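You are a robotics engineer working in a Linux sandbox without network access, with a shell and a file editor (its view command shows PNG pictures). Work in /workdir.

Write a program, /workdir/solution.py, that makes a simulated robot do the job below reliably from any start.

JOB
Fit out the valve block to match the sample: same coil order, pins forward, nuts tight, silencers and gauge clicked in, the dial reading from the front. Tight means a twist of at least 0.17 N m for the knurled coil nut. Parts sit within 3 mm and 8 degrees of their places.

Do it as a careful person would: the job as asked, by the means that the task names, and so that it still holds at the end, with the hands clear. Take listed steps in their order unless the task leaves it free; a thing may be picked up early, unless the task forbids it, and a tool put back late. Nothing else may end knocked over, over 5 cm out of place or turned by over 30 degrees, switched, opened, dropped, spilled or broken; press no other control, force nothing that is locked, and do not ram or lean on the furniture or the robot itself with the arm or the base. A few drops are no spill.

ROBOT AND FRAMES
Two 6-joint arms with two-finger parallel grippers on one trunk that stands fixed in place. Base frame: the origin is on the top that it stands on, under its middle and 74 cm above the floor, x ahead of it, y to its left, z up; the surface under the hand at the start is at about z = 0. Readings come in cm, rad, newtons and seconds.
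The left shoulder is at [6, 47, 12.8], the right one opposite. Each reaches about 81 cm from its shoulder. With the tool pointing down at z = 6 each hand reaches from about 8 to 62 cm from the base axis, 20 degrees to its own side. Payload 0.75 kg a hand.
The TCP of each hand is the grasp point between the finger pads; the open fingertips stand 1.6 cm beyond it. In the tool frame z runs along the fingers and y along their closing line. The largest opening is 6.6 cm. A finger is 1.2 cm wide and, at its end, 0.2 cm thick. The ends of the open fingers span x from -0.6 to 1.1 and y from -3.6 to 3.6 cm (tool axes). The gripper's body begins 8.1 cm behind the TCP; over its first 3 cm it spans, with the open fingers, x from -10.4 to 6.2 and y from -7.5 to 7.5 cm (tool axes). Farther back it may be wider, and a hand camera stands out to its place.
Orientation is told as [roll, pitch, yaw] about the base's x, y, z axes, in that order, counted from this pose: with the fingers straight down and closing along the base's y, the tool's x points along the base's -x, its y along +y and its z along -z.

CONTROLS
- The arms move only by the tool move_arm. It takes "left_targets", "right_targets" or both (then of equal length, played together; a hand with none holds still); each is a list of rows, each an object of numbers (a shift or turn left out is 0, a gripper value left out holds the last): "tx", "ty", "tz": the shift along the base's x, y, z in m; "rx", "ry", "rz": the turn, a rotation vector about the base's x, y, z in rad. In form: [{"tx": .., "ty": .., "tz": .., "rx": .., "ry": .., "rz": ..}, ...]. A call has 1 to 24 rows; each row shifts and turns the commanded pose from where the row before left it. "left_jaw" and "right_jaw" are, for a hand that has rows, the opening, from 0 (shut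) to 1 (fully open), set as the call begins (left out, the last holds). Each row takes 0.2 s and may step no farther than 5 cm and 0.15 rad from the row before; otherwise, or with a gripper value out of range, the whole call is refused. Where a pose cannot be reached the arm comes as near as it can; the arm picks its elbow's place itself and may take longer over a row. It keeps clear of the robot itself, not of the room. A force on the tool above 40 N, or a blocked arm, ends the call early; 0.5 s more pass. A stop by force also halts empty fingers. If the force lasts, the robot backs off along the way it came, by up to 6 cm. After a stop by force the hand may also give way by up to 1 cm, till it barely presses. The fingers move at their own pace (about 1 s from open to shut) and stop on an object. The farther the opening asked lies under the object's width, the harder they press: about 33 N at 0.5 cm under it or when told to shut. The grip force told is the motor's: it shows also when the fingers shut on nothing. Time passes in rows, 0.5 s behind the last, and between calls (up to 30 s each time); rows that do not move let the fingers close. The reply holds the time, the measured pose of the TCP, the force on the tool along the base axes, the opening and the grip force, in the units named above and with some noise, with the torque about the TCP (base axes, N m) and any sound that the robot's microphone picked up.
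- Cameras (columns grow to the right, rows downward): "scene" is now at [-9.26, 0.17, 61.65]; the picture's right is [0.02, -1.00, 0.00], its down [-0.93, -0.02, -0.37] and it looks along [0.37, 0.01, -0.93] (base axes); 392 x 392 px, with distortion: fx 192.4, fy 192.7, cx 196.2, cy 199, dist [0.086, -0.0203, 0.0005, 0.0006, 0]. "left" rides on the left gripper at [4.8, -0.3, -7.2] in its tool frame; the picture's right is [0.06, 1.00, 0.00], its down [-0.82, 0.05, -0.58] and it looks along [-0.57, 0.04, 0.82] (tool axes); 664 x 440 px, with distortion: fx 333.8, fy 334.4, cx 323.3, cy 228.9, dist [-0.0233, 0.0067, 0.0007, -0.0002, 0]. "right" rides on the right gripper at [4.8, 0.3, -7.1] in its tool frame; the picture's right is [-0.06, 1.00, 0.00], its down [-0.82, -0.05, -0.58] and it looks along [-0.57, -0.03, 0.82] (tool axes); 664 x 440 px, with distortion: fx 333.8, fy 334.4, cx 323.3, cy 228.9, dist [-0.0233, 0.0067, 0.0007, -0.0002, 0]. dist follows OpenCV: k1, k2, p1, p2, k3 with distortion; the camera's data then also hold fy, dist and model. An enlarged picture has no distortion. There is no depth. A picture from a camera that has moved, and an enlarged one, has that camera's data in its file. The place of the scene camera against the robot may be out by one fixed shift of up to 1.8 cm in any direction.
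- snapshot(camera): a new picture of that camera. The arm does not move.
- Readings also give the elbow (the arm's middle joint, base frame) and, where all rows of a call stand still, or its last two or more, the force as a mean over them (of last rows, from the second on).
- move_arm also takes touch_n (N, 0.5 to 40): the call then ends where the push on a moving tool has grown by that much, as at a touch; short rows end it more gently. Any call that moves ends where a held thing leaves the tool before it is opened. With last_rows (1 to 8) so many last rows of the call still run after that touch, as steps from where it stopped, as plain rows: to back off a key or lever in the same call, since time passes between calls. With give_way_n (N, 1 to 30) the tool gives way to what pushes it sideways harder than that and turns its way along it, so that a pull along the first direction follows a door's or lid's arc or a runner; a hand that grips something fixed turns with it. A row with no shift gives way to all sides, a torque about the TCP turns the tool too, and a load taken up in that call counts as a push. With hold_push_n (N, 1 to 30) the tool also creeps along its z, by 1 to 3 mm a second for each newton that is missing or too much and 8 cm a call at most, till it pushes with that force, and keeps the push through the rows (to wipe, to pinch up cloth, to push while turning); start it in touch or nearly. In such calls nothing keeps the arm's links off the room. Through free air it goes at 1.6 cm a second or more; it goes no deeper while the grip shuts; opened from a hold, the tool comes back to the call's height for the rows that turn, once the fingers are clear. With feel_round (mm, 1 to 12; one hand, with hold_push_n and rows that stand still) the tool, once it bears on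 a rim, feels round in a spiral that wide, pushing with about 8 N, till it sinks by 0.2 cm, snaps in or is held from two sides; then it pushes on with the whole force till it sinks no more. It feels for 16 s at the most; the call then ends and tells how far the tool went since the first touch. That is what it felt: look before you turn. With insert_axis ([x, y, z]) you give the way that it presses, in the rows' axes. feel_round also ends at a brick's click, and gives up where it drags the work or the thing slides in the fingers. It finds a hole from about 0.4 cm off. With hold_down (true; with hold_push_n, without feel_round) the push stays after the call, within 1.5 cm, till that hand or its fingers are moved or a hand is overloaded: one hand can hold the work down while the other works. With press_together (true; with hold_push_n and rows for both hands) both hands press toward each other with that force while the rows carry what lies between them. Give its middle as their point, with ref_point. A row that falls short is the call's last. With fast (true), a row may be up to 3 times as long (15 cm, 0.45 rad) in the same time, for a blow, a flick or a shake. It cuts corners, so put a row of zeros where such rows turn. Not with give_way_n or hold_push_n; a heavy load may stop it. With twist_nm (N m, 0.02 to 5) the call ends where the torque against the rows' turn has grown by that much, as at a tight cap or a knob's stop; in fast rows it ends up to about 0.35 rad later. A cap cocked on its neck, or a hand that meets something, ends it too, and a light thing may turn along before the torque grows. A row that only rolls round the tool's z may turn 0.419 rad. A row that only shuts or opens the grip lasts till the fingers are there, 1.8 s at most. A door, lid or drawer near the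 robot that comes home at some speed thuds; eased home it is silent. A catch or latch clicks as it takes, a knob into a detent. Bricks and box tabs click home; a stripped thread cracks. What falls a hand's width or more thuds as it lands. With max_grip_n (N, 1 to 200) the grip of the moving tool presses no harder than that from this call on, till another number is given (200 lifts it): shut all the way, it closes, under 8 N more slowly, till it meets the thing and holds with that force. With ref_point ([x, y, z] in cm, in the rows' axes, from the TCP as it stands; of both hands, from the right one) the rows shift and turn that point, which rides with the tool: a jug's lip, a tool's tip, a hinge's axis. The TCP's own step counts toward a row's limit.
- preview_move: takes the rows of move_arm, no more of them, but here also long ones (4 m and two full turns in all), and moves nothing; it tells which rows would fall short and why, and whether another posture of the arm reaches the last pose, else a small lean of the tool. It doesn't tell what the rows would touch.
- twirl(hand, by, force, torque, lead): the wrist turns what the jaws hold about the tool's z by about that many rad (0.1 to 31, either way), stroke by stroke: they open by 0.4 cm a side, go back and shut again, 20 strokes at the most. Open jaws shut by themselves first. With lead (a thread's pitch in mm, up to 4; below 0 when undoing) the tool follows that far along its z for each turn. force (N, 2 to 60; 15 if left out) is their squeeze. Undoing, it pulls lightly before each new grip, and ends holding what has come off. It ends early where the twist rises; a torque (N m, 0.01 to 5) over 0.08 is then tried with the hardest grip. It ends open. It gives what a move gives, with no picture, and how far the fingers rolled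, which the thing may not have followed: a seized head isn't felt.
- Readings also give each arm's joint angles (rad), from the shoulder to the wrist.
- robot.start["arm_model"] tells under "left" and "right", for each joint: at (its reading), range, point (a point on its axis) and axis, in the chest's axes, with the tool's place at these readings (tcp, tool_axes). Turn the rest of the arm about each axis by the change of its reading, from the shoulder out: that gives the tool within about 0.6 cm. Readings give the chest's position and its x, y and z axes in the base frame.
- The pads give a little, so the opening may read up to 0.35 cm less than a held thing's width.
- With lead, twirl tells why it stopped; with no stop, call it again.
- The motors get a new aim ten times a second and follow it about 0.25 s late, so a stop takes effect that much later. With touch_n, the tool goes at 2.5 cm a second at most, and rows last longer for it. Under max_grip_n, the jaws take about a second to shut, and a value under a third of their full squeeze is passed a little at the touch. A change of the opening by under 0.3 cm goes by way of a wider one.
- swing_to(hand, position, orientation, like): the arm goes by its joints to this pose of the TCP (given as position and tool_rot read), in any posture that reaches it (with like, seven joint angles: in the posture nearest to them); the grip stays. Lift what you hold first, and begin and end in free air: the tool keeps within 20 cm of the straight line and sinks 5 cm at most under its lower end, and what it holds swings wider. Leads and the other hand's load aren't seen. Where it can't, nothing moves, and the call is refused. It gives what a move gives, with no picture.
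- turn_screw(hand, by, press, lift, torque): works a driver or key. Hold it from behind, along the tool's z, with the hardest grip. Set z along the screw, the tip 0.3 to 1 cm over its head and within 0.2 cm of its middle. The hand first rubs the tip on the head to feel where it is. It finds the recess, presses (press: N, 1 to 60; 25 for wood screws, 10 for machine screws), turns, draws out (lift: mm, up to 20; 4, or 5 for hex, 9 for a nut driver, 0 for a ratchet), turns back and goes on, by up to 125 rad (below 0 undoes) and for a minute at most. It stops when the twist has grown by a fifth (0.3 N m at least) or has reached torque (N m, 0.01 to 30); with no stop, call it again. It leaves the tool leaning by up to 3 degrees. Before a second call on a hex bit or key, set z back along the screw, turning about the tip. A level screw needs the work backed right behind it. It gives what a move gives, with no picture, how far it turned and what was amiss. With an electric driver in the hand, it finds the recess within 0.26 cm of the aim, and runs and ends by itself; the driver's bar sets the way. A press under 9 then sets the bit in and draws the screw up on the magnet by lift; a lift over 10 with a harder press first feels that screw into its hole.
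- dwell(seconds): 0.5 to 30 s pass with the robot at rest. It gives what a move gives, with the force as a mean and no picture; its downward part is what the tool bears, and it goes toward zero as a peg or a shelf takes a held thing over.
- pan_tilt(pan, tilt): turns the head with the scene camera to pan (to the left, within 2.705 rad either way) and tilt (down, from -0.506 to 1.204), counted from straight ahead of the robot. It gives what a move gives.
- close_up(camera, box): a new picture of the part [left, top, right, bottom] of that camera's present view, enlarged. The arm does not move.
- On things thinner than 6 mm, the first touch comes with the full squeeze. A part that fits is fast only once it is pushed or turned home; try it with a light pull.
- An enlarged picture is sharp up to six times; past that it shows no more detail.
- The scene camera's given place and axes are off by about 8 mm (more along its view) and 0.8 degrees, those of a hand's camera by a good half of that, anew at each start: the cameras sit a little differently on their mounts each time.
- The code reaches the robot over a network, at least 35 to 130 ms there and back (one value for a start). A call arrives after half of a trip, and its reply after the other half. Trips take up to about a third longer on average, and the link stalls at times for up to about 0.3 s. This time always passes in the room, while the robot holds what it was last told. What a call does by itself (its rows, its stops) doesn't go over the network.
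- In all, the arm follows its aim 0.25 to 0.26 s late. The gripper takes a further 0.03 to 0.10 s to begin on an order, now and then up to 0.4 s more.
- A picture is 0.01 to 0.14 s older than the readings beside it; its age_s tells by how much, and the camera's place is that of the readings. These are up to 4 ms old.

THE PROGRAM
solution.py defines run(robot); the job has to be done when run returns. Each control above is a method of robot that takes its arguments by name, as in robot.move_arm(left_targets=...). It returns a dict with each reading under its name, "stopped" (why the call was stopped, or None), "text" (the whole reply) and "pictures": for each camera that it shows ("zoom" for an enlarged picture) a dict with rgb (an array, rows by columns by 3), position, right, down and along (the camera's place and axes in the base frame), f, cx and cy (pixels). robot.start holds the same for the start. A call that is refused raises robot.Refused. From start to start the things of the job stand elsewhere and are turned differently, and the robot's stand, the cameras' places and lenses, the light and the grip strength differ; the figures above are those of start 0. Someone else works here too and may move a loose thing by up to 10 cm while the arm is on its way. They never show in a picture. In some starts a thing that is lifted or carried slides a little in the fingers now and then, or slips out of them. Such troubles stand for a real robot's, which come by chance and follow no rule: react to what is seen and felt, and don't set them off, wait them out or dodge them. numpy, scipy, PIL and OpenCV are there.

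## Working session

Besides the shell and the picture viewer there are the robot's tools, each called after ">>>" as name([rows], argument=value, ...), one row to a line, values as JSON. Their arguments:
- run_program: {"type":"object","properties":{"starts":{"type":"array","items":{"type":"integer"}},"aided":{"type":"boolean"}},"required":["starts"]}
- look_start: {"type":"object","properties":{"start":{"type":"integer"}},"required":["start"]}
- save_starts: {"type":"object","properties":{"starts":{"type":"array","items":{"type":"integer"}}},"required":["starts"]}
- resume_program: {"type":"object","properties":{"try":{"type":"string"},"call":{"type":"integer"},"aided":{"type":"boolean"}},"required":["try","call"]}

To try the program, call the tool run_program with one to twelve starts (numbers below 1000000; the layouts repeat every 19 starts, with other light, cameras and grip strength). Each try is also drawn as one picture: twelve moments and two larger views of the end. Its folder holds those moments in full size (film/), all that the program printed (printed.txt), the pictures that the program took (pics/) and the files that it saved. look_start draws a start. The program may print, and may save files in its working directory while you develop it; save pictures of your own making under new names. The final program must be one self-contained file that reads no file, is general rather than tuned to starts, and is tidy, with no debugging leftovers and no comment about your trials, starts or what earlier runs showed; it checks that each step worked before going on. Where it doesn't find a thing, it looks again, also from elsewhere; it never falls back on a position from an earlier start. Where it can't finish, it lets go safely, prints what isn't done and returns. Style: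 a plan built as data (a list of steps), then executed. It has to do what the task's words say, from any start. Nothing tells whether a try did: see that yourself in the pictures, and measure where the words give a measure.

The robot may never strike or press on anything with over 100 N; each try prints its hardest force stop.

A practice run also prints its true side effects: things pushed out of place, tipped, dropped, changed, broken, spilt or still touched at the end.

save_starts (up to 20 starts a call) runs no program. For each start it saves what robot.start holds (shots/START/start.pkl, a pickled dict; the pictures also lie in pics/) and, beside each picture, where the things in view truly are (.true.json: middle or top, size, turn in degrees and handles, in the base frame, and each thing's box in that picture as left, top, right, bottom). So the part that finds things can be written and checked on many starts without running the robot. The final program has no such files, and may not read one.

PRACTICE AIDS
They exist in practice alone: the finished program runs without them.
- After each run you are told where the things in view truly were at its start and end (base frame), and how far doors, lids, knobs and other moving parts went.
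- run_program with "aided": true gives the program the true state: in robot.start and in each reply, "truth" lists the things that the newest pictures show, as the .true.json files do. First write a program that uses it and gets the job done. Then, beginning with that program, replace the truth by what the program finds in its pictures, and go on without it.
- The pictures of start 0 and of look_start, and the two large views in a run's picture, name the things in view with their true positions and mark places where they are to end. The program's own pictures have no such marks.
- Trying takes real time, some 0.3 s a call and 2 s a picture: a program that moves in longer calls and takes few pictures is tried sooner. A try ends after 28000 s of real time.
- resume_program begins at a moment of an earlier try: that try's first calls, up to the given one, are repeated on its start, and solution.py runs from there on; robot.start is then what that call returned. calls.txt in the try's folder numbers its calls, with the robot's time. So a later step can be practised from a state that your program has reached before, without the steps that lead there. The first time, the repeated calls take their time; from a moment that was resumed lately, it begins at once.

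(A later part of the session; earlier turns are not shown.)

View /workdir/v/a.png

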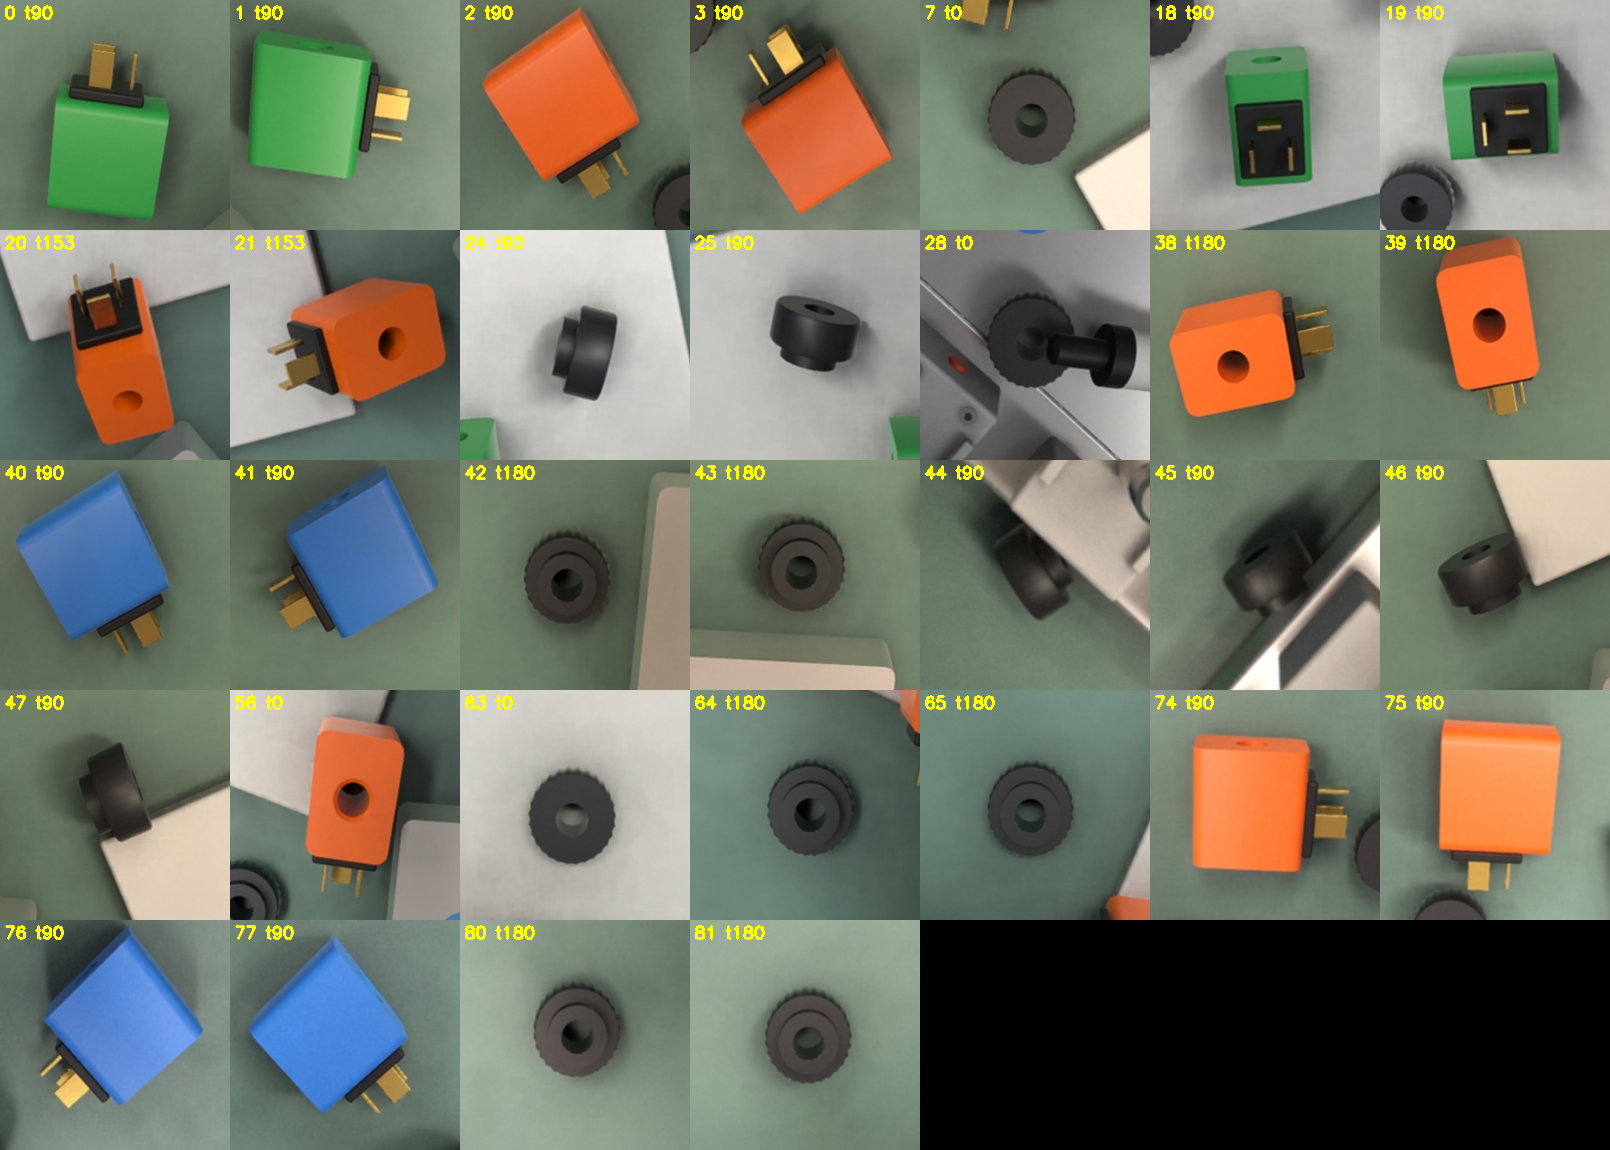

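View /workdir/v/b.png

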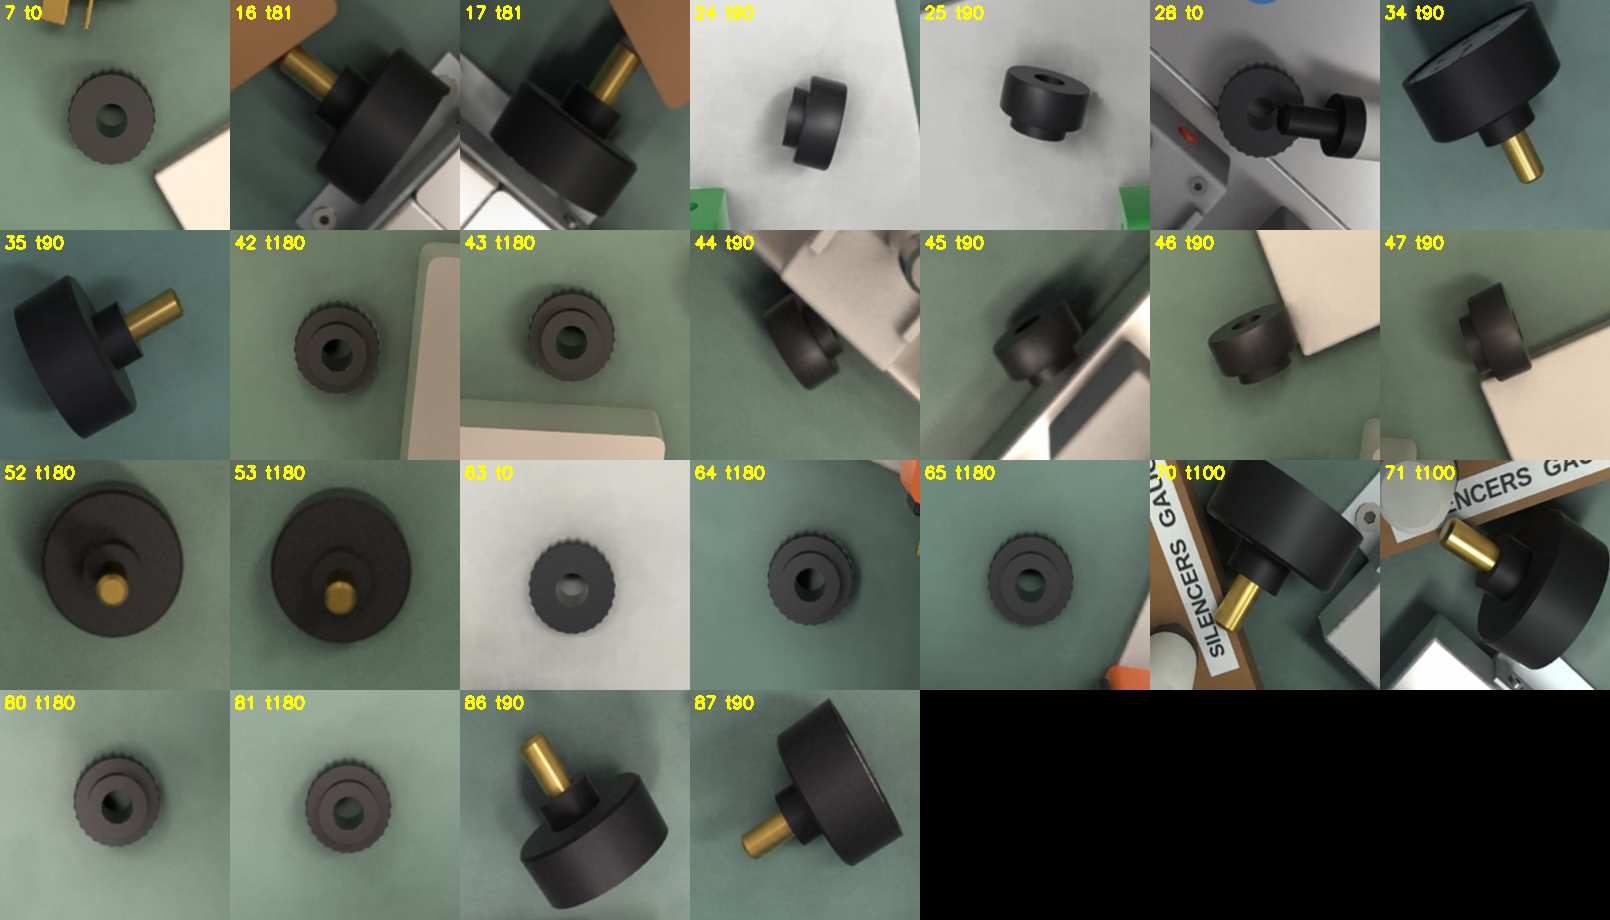

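```bash
cd /workdir && cat build.sh && wc -l src/* && cat src/a_geometry.py src/b_vision.py
```

```text
#!/bin/bash
cd /workdir; cat src/[a-z]_*.py > solution.py
[ "$1" = final ] || cat dev/probe.py >> solution.py
python -m pyflakes solution.py 2>/dev/null; python -c "import ast;ast.parse(open('solution.py').read())"; wc -l solution.py
   84 src/a_geometry.py
  237 src/b_vision.py
  108 src/c_shapes.py
  104 src/d_finding.py
  262 src/e_arm.py
  142 src/f_bench.py
  472 src/g_job.py
 1409 total
"""Fits out the valve block like the sample: coils, coil nuts, silencers and gauge.

Lengths are in cm, angles in rad, and a pose is a 4 x 4 matrix. The block's frame has its origin
on the middle port, x toward the valves, y to the left as seen from the front and z up.
"""
import itertools
from collections import namedtuple

import cv2
import numpy as np
from scipy.optimize import least_squares
from scipy.spatial import ConvexHull
from scipy.spatial.transform import Rotation


class Trouble(Exception):
    """A step did not work out."""


class Stopped(Trouble):
    """A move ended early."""


# ---------------------------------------------------------------------------- poses

def pose(rotation=None, position=(0, 0, 0)):
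    result = np.eye(4)
    result[:3, 3] = position
    if rotation is not None:
        result[:3, :3] = rotation
    return result


def shift(x=0.0, y=0.0, z=0.0):
    return pose(None, (x, y, z))


def turn(x=0.0, y=0.0, z=0.0):
    """The turn about the origin by a rotation vector."""
    return pose(cv2.Rodrigues(np.array([x, y, z], float))[0])


def from_vector(vector):
    """The pose for a shift followed by a rotation vector."""
    return shift(*vector[:3]) @ turn(*vector[3:])


def to_vector(frame):
    return np.r_[frame[:3, 3], Rotation.from_matrix(frame[:3, :3]).as_rotvec()]


def gap(start, end):
    """The shift and the turn that lead from one pose to another, in the outer axes."""
    return np.r_[end[:3, 3] - start[:3, 3], to_vector(end @ inverse(start))[3:]]


def inverse(frame):
    return pose(frame[:3, :3].T, -frame[:3, :3].T @ frame[:3, 3])


def apply(frame, points):
    return np.asarray(points, float) @ frame[:3, :3].T + frame[:3, 3]


def from_axes(axes, position):
    left, _, right = np.linalg.svd(np.array(axes, float).T)
    return pose(left @ right, position)


def heading(frame):
    return np.arctan2(frame[1, 0], frame[0, 0])


def wrap(angle):
    return (angle + np.pi) % (2 * np.pi) - np.pi


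def norm(vector):
    return np.linalg.norm(vector, axis=-1)


DOWN = turn(y=np.pi)


# ---------------------------------------------------------------------------- pictures and edges

class View:
    """A picture without distortion, and the pose of the camera that took it."""

    def __init__(self, picture, camera=None):
        self.rgb = cv2.GaussianBlur(picture["rgb"].astype(np.float32), (0, 0), 0.7)
        self.focal = picture["f"]
        self.centre = np.array([picture["cx"], picture["cy"]])
        self.size = np.array(self.rgb.shape[1::-1])
        self.camera = told_camera(picture) if camera is None else camera
        self.blinds = []
        self.fields = {}

    def project(self, points):
        seen = apply(inverse(self.camera), points)
        return self.centre + self.focal * seen[..., :2] / np.maximum(seen[..., 2:], 0.1)

    def meet_level(self, pixel, height):
        """The point at that height which shows at the pixel."""
        ray = self.camera[:3, :3] @ np.r_[(pixel - self.centre) / self.focal, 1]
        return self.camera[:3, 3] + ray * (height - self.camera[2, 3]) / ray[2]

    def holds(self, pixels, margin=2):
        return ((pixels > margin) & (pixels < self.size - 1 - margin)).all(-1)

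    def scale(self, point):
        """Pixels per cm at that point."""
        return self.focal / max(apply(inverse(self.camera), point)[2], 1.0)

    def colours(self, pixels):
        grid = pixels.reshape(-1, pixels.shape[-2], 2).astype(np.float32)
        found = cv2.remap(self.rgb, grid, None, cv2.INTER_LINEAR, borderMode=cv2.BORDER_REPLICATE)
        return found.reshape(pixels.shape[:-1] + (3,))

    def slopes(self, tone, shrink):
        """The directions of the edges in the shrunken picture, near unit length where they are clear."""
        key = (tuple(tone), shrink)
        if key not in self.fields:
            small = cv2.resize(self.rgb, None, fx=shrink, fy=shrink, interpolation=cv2.INTER_AREA)
            small = cv2.GaussianBlur(small, (0, 0), 0.7)
            layers = small @ np.reshape(tone, (3, 1)) if any(tone) else small / np.sqrt(3)
            slope = np.stack(np.gradient(layers, axis=(1, 0)), -1)
            size = np.sqrt((slope ** 2).sum((2, 3), keepdims=True))
            self.fields[key] = (slope / (size + 2.5)).astype(np.float32)
        return self.fields[key]


def told_camera(picture):
    return from_axes([picture["right"], picture["down"], picture["along"]], picture["position"])


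class Solid:
    """A convex piece. Its tone weighs red, green and blue so that it stands out from the rest."""

    def __init__(self, corners, tone=None):
        hull = ConvexHull(corners)
        self.corners = hull.points[hull.vertices]
        self.planes = np.unique(hull.equations.round(5), axis=0)
        self.tone = tone

    def hides(self, eye, points, margin=0.0):
        """Whether the piece, grown by the margin, lies between the eye and each point."""
        room = margin - self.planes[:, :3] @ eye - self.planes[:, 3]
        rate = (points - eye) @ self.planes[:, :3].T
        crossing = room / np.where(np.abs(rate) < 1e-9, 1e-9, rate)
        enters = np.where(rate <= -1e-9, crossing, 0).max(1)
        return enters < np.where(rate > -1e-9, crossing, 1).min(1).clip(max=1)

    def moved(self, frame):
        return Solid(apply(frame, self.corners), self.tone)

    def distance(self, points):
        """A lower bound of how far the points lie outside the piece."""
        return (points @ self.planes[:, :3].T + self.planes[:, 3]).max(-1)

    def outline(self, frame, view):
        """Edge rows along the piece's silhouette."""
        pixels = view.project(apply(frame, self.corners))
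        order = cv2.convexHull(pixels.astype(np.float32), clockwise=True, returnPoints=False)[:, 0]
        order = np.r_[order, order[0]]
        run = np.r_[0, np.cumsum(norm(np.diff(pixels[order], axis=0)))]
        count = int(4.5 * run[-1] / view.scale(frame[:3, 3])) + 4
        places = (np.arange(count) + 0.5) * run[-1] / count
        side = np.searchsorted(run, places) - 1
        along = np.diff(self.corners[order], axis=0)[side]
        share = (places - run[side]) / np.diff(run)[side]
        return edge_rows(self.corners[order][side] + share[:, None] * along, along, self.tone)


def edge_rows(points, along, tone):
    """Rows of point, direction and tone; the toned side lies to the left, seen from outside."""
    return np.c_[points, along / norm(along)[:, None], np.tile(tone, (len(points), 1))]


def circle(radius, height, count=32, middle=(0, 0)):
    angles = (np.arange(count) + 0.5) * 2 * np.pi / count
    return np.c_[middle[0] + radius * np.cos(angles), middle[1] + radius * np.sin(angles),
                 np.full(count, float(height))]


def round_edge(radius, height, tone, count=24, middle=(0, 0)):
    points = circle(radius, height, count, middle)
    return edge_rows(points, np.cross((0, 0, 1), points - (*middle, height)), tone)


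def straight_edge(start, end, tone, count=8):
    points = np.linspace(start, end, 2 * count + 1)[1::2]
    return edge_rows(points, np.tile(np.subtract(end, start), (count, 1)), tone)


def lathed(profile, tone=None):
    """The piece whose (radius, height) profile is turned about z."""
    return Solid(np.vstack([circle(radius, height) for radius, height in profile]), tone)


def box(xs, ys, zs, tone=None):
    return Solid(list(itertools.product(xs, ys, zs)), tone)


class Shape:
    """Convex pieces, and the edges that show on their upper faces or just below them."""

    def __init__(self, solids, marks=()):
        self.solids = solids
        self.marks = list(marks)
        self.corners = np.vstack([solid.corners for solid in solids])

    def edges(self, frame, view):
        """The edge rows that the view shows of the shape at that pose."""
        rows = np.vstack(self.marks + [solid.outline(frame, view) for solid in self.solids
                                       if solid.tone is not None])
        points = apply(frame, rows[:, :3])
        seen = view.holds(view.project(points), 4)
        eye = apply(inverse(frame), view.camera[:3, 3])
        raised = rows[:, :3].copy()
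        raised[:sum(map(len, self.marks)), 2] += 0.12
        for solid in self.solids:
            seen &= ~solid.hides(eye, raised, -0.015)
        for solid, margin in view.blinds:
            seen &= ~solid.hides(view.camera[:3, 3], points, margin)
        return rows[seen]


ANY, DARK, LIGHT = (0, 0, 0), (-1 / 3, -1 / 3, -1 / 3), (1 / 3, 1 / 3, 1 / 3)


def show_rows(view, frame, rows):
    """The pixels of edge rows, and their normals in the picture."""
    pixels = view.project(apply(frame, rows[:, :3]))
    along = view.project(apply(frame, rows[:, :3] + 0.01 * rows[:, 3:6])) - pixels
    return pixels, np.c_[-along[:, 1], along[:, 0]] / np.maximum(norm(along), 1e-9)[:, None]


def scan(shape, view, guess, radius=0.1):
    """Slides a shape over the picture. Gives its best likeness, up to 1, and the pose for that."""
    rows = shape.edges(guess, view)
    if len(rows) < 25:
        return 0.0, guess
    middle = apply(guess, rows[:, :3].mean(0))
    shrink = min(1.0, 2 ** (np.round(2 * np.log2(11 / view.scale(middle))) / 2))
    reach = int(radius * view.scale(middle) * shrink) + 1
    pixels, normal = show_rows(view, guess, rows)
    columns, lines = ((pixels + 0.5) * shrink).astype(int).T
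    steps = np.arange(-reach, reach + 1)
    total = np.zeros((len(steps), len(steps)))
    for tone in np.unique(rows[:, 6:], axis=0):
        own, field = (rows[:, 6:] == tone).all(1), view.slopes(tone, shrink)
        near = field[(lines[own, None] + steps).clip(0, field.shape[0] - 1)[:, :, None],
                     (columns[own, None] + steps).clip(0, field.shape[1] - 1)[:, None]]
        across, down = normal[own].T.astype(np.float32)[:, :, None, None, None]
        drop = -(near[..., 0] * across + near[..., 1] * down)
        total += (drop[..., 0] if tone.any() else norm(drop) - 0.7 * norm(near[..., 0] * down - near[..., 1] * across)).sum(0)
    best = np.array(np.unravel_index(total.argmax(), total.shape))[::-1]
    found = view.meet_level(view.project(middle) + (best - reach) / shrink, middle[2])
    return total.max() / len(rows), shift(*found - middle) @ guess


def find_edges(view, frame, rows, reach):
    """For each edge row: its normal in the picture, the edge's pixel, and whether it was found."""
    pixels, normal = show_rows(view, frame, rows)
    steps = np.arange(-np.ceil(reach) - 1.5, np.ceil(reach) + 1.6, 0.5)
    profile = view.colours(pixels[:, None] + normal[:, None] * steps[:, None])
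    drop, steps = profile[:, :-4] - profile[:, 4:], steps[2:-2]
    strength = np.where(rows[:, 6:].any(1)[:, None], np.einsum("nsc,nc->ns", drop, rows[:, 6:]),
                        norm(drop) / np.sqrt(3))
    before, at, after = strength[:, :-2], strength[:, 1:-1], strength[:, 2:]
    peak = (at >= before) & (at > after) & (at > 4)
    worth = peak * np.sqrt(at.clip(0, 60)) * np.exp(-0.7 * (steps[1:-1] / reach) ** 2)
    best = np.arange(len(rows)), worth.argmax(1)
    bend = np.minimum(before[best] - 2 * at[best] + after[best], -1e-6)
    offset = steps[1:-1][best[1]] + np.clip(0.25 * (before[best] - after[best]) / bend, -0.5, 0.5)
    return normal, pixels + normal * offset[:, None], peak.any(1)


def misfit(view, frame, rows, normal, target):
    """How far the rows lie from their edges in pixels, and the slope of that by the shape's pose."""
    relative = inverse(view.camera) @ frame
    seen = apply(relative, rows[:, :3])
    flat = seen[:, :2] / seen[:, 2:]
    pull = view.focal / seen[:, 2:] * np.c_[normal, -(normal * flat).sum(1)] @ relative[:3, :3]
    miss = ((view.centre + view.focal * flat - target) * normal).sum(1)
    return miss, np.c_[pull, np.cross(rows[:, :3], pull)]


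class Fit:
    """The pose at which a shape's edges match the views, starting from a guess.

    The spread tells how far the pose may lie from the guess along and about the given axes, and
    the reach how far edges are sought at first. The support is the share of edges that match.
    """

    def __init__(self, shape, views, guess, spread, reach=0.3, axes=np.eye(4)):
        self.pose = guess
        weighed = np.kron(np.eye(2), (inverse(axes) @ guess)[:3, :3]) / np.reshape(spread, (6, 1))
        stiffness = weighed.T @ weighed
        for stage in np.geomspace(reach, 0.03, 6):
            found = []
            for view in views:
                rows = shape.edges(self.pose, view)
                if len(rows):
                    pixels = max(stage * view.scale(self.pose[:3, 3]), 2.0)
                    found.append((view, rows, pixels, *find_edges(view, self.pose, rows, pixels)))
            self.count = sum(len(entry[1]) for entry in found)
            for _ in range(3):
                self.information, pull, matches = np.zeros((6, 6)), np.zeros(6), 0
                for view, rows, pixels, normal, target, good in found:
                    miss, slope = misfit(view, self.pose, rows, normal, target)
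                    weight = good / (1 + (2 * miss / pixels) ** 2) ** 2 * (4 / pixels) ** 2
                    self.information += slope.T @ (weight[:, None] * slope)
                    pull += slope.T @ (weight * miss)
                    matches += (good & (np.abs(miss) < 0.6 * pixels)).sum()
                pull += stiffness @ to_vector(inverse(guess) @ self.pose)
                self.pose = self.pose @ from_vector(-np.linalg.solve(self.information + stiffness, pull))
        self.support = matches / max(self.count, 20)
```

```bash
cd /workdir && cat src/c_shapes.py src/d_finding.py
```

```text
# ---------------------------------------------------------------------------- what things look like

PORTS = [shift(0, y, 0) for y in (6.2, 0, -6.2)]
TUBES = [shift(6.6, y, 0) for y in (5.2, 0, -5.2)]
LEDGES = [shift(0.2, y, 0) for y in (3.1, -3.1)]
BLOCK_HEIGHT, VALVE_TOP, COIL_TOP, TUBE_TOP, PORT_DEPTH = 2.4, 2.8, 5.8, 7.0, 1.5
BLUE_RING, RED_NEEDLE, BRASS = (-0.7, 0, 0.7), (1, -0.5, -0.5), (0.45, 0.2, -0.65)
NEEDLE_AT_ZERO = np.radians(135)

BLOCK = Shape(
    [box((4.2, 8.7), (tube[1, 3] - 1.4, tube[1, 3] + 1.4), (0, VALVE_TOP)) for tube in TUBES],
    [round_edge(0.795, 0, BLUE_RING, 32, port[:2, 3]) for port in PORTS]
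    + [round_edge(0.095, 2.88, DARK, 10, (4.65, tube[1, 3] + y)) for tube in TUBES for y in (-0.9, 0.9)]
    + [round_edge(0.3, TUBE_TOP, ANY, 12, tube[:2, 3]) for tube in TUBES])
BLOCK_BODY = box((-2.3, 9.2), (-9.6, 9.6), (-BLOCK_HEIGHT, 0))
TUBE = lathed([(0.39, VALVE_TOP), (0.39, TUBE_TOP)])
SAMPLE_ROOM = [box((front, 11), (-10, 10), (-BLOCK_HEIGHT, top)) for front, top in ((-2.5, 3.8), (3.6, 7.6), (8.8, 13))]
POLE = lathed([(3.0, 0), (3.0, 60)])


def fingers(width):
    """The two fingers in the tool's frame."""
    sections = [(1.6, -0.27, 0.78, 0.25), (-4.6, -1.5, 2.0, 2.6)]
    return [Solid([(x, side * (width / 2 + y), z) for z, back, front, thick in sections
                   for x in (back, front) for y in (0.08, thick)]) for side in (1, -1)]


def hand_points(width):
    """Points all over the fingers, the camera and the gripper's body, in the tool's frame."""
    points = []
    for side in (1, -1):
        for x_tip, x_root in ((-0.27, -1.5), (0.25, 0.25), (0.78, 2.0)):
            for y_tip, y_root in ((0, 0), (0.3, 2.6)):
                points.append(np.linspace((x_tip, side * (width / 2 + y_tip), 1.6),
                                          (x_root, side * (width / 2 + y_root), -4.6), 9))
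    points.append(list(itertools.product(np.linspace(-10.4, 6.2, 9), np.linspace(-7.5, 7.5, 7), (-8.1, -11.1))))
    points.append(list(itertools.product((4.0, 5.3, 6.6), (-2.2, 0, 2.2), (-6.2, -8.0))))
    return np.vstack(points)


class Part:
    """A kind of part. Its frame lies in the middle of its foot; x points to its back.

    It shows as a spot of that tone and radius about the eye point. The fingers take it across y,
    where it is that wide, at the height called hold, and the TCP stays that far short of it. The
    rests are the turns in which it may lie on a level face.
    """

    def __init__(self, name, shape, tone, spot, eye, width, hold, short, rests, has_stem=False,
                 is_round=True, has_front=False):
        self.name, self.shape, self.tone, self.spot, self.eye = name, shape, tone, spot, (0, 0, eye)
        self.width, self.hold, self.short = width, hold, short
        self.has_stem, self.is_round, self.has_front = has_stem, is_round, has_front
        self.rests = [shift(z=-apply(rest, shape.corners)[:, 2].min()) @ rest for rest in [np.eye(4), *rests]]

    def solids(self, frame):
        return [solid.moved(frame) for solid in self.shape.solids]

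    def meets(self, frame, other, place):
        """Whether this part and another one would overlap, seen from above."""
        outlines = [cv2.convexHull(apply(at, part.shape.corners)[:, :2].astype(np.float32))
                    for part, at in ((self, frame), (other, place))]
        return cv2.intersectConvexConvex(*outlines)[0] > 0.2 * min(map(cv2.contourArea, outlines))

    def ways_to_lie(self):
        return [turn(z=yaw) @ rest for index, rest in enumerate(self.rests)
                for yaw in np.arange(1 if self.is_round and index == 0 else 20) * np.pi / 10]


COIL_BODY = Solid(np.vstack([ring + np.sign(ring) * (1.17, 0.77, 0) for ring in (circle(0.33, 0, 16), circle(0.33, 3, 16))]))
COIL_SOCKET = box((-1.78, -1.5), (-0.88, 0.88), (0.55, 2.55), DARK)
COIL_PINS = Shape([COIL_BODY, COIL_SOCKET, box((-2.68, -1.78), (-0.3, 0.3), (0.94, 1.02), BRASS)]
                  + [box((-2.68, -1.78), (y - 0.04, y + 0.04), (1.4, 2.04), BRASS) for y in (-0.52, 0.52)])


def coil(colour):
    tone = (colour - colour.mean()) / norm(colour - colour.mean())
    shape = Shape([Solid(COIL_BODY.corners, tone), COIL_SOCKET, box((-2.7, -1.8), (-0.65, 0.65), (0.8, 2.0))],
                  [round_edge(0.42, 2.89, DARK, 16)])
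    return Part("coil", shape, tone, 1.5, 2.9, width=2.2, hold=1.8, short=0.6, rests=[], is_round=False,
                has_front=True)


NUT = Part(
    "nut",
    Shape([lathed([(0.8, 0), (1.15, 0.24), (1.15, 1.33), (1.14, 1.4)], ANY)],
          [round_edge(0.43, 1.4, ANY, 16), round_edge(1.14, 1.4, ANY, 24)]),
    DARK, 1.2, 0.8, width=2.35, hold=0.85, short=1.05, rests=[])
SILENCER = Part(
    "silencer",
    Shape([lathed([(0.28, 0), (0.38, 0.1), (0.38, 1.5)], DARK), lathed([(0.8, 1.5), (0.8, 2.03)], DARK),
           lathed([(0.78, 2.03), (0.78, 4.57), (0.6, 4.9)], ANY)], [round_edge(0.6, 4.9, ANY, 10)]),
    LIGHT, 0.9, 3.8, width=1.56, hold=3.5, short=0.3, rests=[turn(y=np.pi / 2)], has_stem=True)
GAUGE = Part(
    "gauge",
    Shape([lathed([(0.3, 0), (0.38, 0.1), (0.38, 1.5)]), lathed([(0.6, 1.5), (0.6, 2.4)]),
           lathed([(2.0, 2.4), (2.0, 4.0)], DARK)], [round_edge(1.835, 3.93, LIGHT, 64)]),
    LIGHT, 1.8, 3.9, width=4.0, hold=3.2, short=0.8, rests=[], has_stem=True, has_front=True)

COIL_SEATS = [tube @ shift(z=VALVE_TOP) for tube in TUBES]
NUT_SEATS = [tube @ shift(z=COIL_TOP) for tube in TUBES]
PORT_SEATS = [port @ shift(z=-PORT_DEPTH) for port in PORTS]
SAMPLE_COILS = [COIL_BODY.moved(seat) for seat in COIL_SEATS]
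SAMPLE = Shape(SAMPLE_COILS + [solid for part, seat in zip([NUT] * 3 + [SILENCER, GAUGE, SILENCER], NUT_SEATS + PORT_SEATS)
                               for solid in part.solids(seat)],
               [round_edge(1.835, 3.93 - PORT_DEPTH, LIGHT, 48)])


# ---------------------------------------------------------------------------- finding things

PINS_HIDDEN = 0.43


def blobs(view, mask, height, smallest, largest):
    """The pixels of each patch of the mask whose width, taken at that height, is in the range."""
    count, labels, stats, middles = cv2.connectedComponentsWithStats(mask.astype(np.uint8))
    for label in range(1, count):
        width = stats[label, 2:4].max() / view.scale(view.meet_level(middles[label], height))
        if stats[label, 4] >= 12 and smallest < width < largest:
            yield np.argwhere(labels == label)[:, ::-1].astype(float)


def find_block(view, guess=None):
    """The best fit of the block in the view, by its blue port rings; None if it is not there."""
    height = BLOCK_HEIGHT if guess is None else guess[2, 3]
    eye = view.camera[:3, 3]
    rings = [view.meet_level((pixels.min(0) + pixels.max(0)) / 2, height)
             for pixels in blobs(view, view.rgb @ BLUE_RING > 30, height, 1.1, 2.3)]
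    starts = []
    for left, right in itertools.permutations(rings, 2):
        for first, second in itertools.combinations(PORTS, 2):
            ratio = (first[1, 3] - second[1, 3]) / norm(left - right)
            start = (shift(*eye + ratio * (left - eye))
                     @ turn(z=np.arctan2(*(left - right)[1::-1]) - np.pi / 2) @ inverse(first))
            if abs(ratio - 1) < (0.07 if guess is None else 0.25) and (guess is None or (
                    norm(gap(start, guess)[:2]) < 5 and abs(gap(start, guess)[5]) < 0.3)):
                starts.append(start)
    best = None
    for tilt in (0,) if guess is None else (0, 0.03, -0.03, 0.06, -0.06, 0.09, -0.09):
        for start in starts:
            fit = Fit(BLOCK, [view], start @ turn(y=tilt), [0.5] * 3 + [0.04] * 3, 0.2)
            if best is None or fit.support * fit.count > best.support * best.count:
                best = fit
        if best and best.support > 0.9:
            break
    return best if best and best.support > 0.55 else None


def spots(view, part, floor, most=8):
    """The places where a spot like the part's shows, the clearest first."""
    size = 0.7 * part.spot * view.scale(view.meet_level(view.size / 2, floor))
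    layer = view.rgb @ np.array(part.tone, np.float32)
    stand_out = cv2.GaussianBlur(layer, (0, 0), 0.7 * size) - cv2.GaussianBlur(layer, (0, 0), 1.5 * size)
    peaks = np.argwhere((stand_out > 5) & (stand_out == cv2.dilate(stand_out, np.ones((int(2 * size) | 1,) * 2))))
    return peaks[np.argsort(-stand_out[tuple(peaks.T)])[:most], ::-1].astype(float)


def has_colour(view, part, frame):
    """Whether the view shows all of a part at that pose, and the part's colour there."""
    if not view.holds(view.project(apply(frame, part.shape.corners))).all():
        return False
    pixels = view.project(apply(frame, circle(0.55 * part.spot, part.eye[2], 12)))
    colour = np.median(view.colours(pixels), axis=0)
    tint, level = colour - colour.mean(), colour.mean() / np.median(view.rgb[::8, ::8].mean(2))
    if part.tone is DARK or part.tone is LIGHT:
        return norm(tint) < 0.3 * colour.mean() + 5 and (level < 0.85 if part.tone is DARK else level > 0.7)
    return tint @ part.tone > max(0.88 * norm(tint), 0.3 * colour.mean())


def find_parts(view, part, floor=0.5):
    """The likeness and pose of each such part that the view seems to show."""
    found = []
    for pixel in spots(view, part, floor):
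        guesses = [shift(*view.meet_level(pixel, floor + apply(way, part.eye)[2]) - apply(way, part.eye)) @ way
                   for way in part.ways_to_lie()]
        scans = [scan(part.shape, view, guess, 1.2) for guess in guesses]
        scans = [entry for entry in scans if has_colour(view, part, entry[1])]
        found += [max(scans, key=lambda entry: entry[0])] if scans else []
    return found


def with_front(view, part, frame):
    """The pose turned about its own axis as a coil's pins or the gauge's needle tell."""
    if not part.has_front:
        return frame
    if part is not GAUGE:
        return max(frame, frame @ turn(z=np.pi), key=lambda way: scan(COIL_PINS, view, way, 0.3)[0] or PINS_HIDDEN)
    rings = np.array([circle(radius, 3.9, 180) for radius in np.linspace(0.6, 1.3, 8)])
    redness = (view.colours(view.project(apply(frame, rings))) @ RED_NEEDLE).mean(0)
    weight = (redness - (redness.max() + np.median(redness)) / 2).clip(0)
    return frame @ turn(z=np.arctan2(*(weight @ rings[0])[1::-1]) - NEEDLE_AT_ZERO)


def find_sample(view, gauge):
    """The likeness and pose of a finished block around that gauge, and its coils' colours."""
    middle = view.meet_level(view.project(apply(gauge, GAUGE.eye)), BLOCK_HEIGHT - PORT_DEPTH + GAUGE.eye[2])
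    scans = [scan(SAMPLE, view, shift(*middle[:2], BLOCK_HEIGHT) @ turn(z=yaw), 1.0)
             for yaw in np.arange(90) * np.pi / 45]
    frame = Fit(SAMPLE, [view], max(scans, key=lambda entry: entry[0])[1], [1, 1, 1, 0.01, 0.01, 0.05]).pose
    colours = []
    for body in SAMPLE_COILS:
        middle = body.corners.mean(0)
        points = np.vstack([middle + (body.corners - middle) * (1, 1, share) for share in (-0.7, -0.2, 0.3, 0.8)])
        eye = apply(inverse(frame), view.camera[:3, 3])
        shown = ~np.any([solid.hides(eye, points, -0.15) for solid in SAMPLE.solids], axis=0)
        seen = view.colours(view.project(apply(frame, middle + 0.9 * (points[shown] - middle))))
        tint = norm(seen - seen.mean(1, keepdims=True))
        colours.append(np.median(seen[tint >= np.percentile(tint, 70)], axis=0))
    coloured = all(norm(colour - colour.mean()) > 0.2 * colour.mean() for colour in colours)
    return scan(SAMPLE, view, frame)[0] * coloured, frame, colours
```

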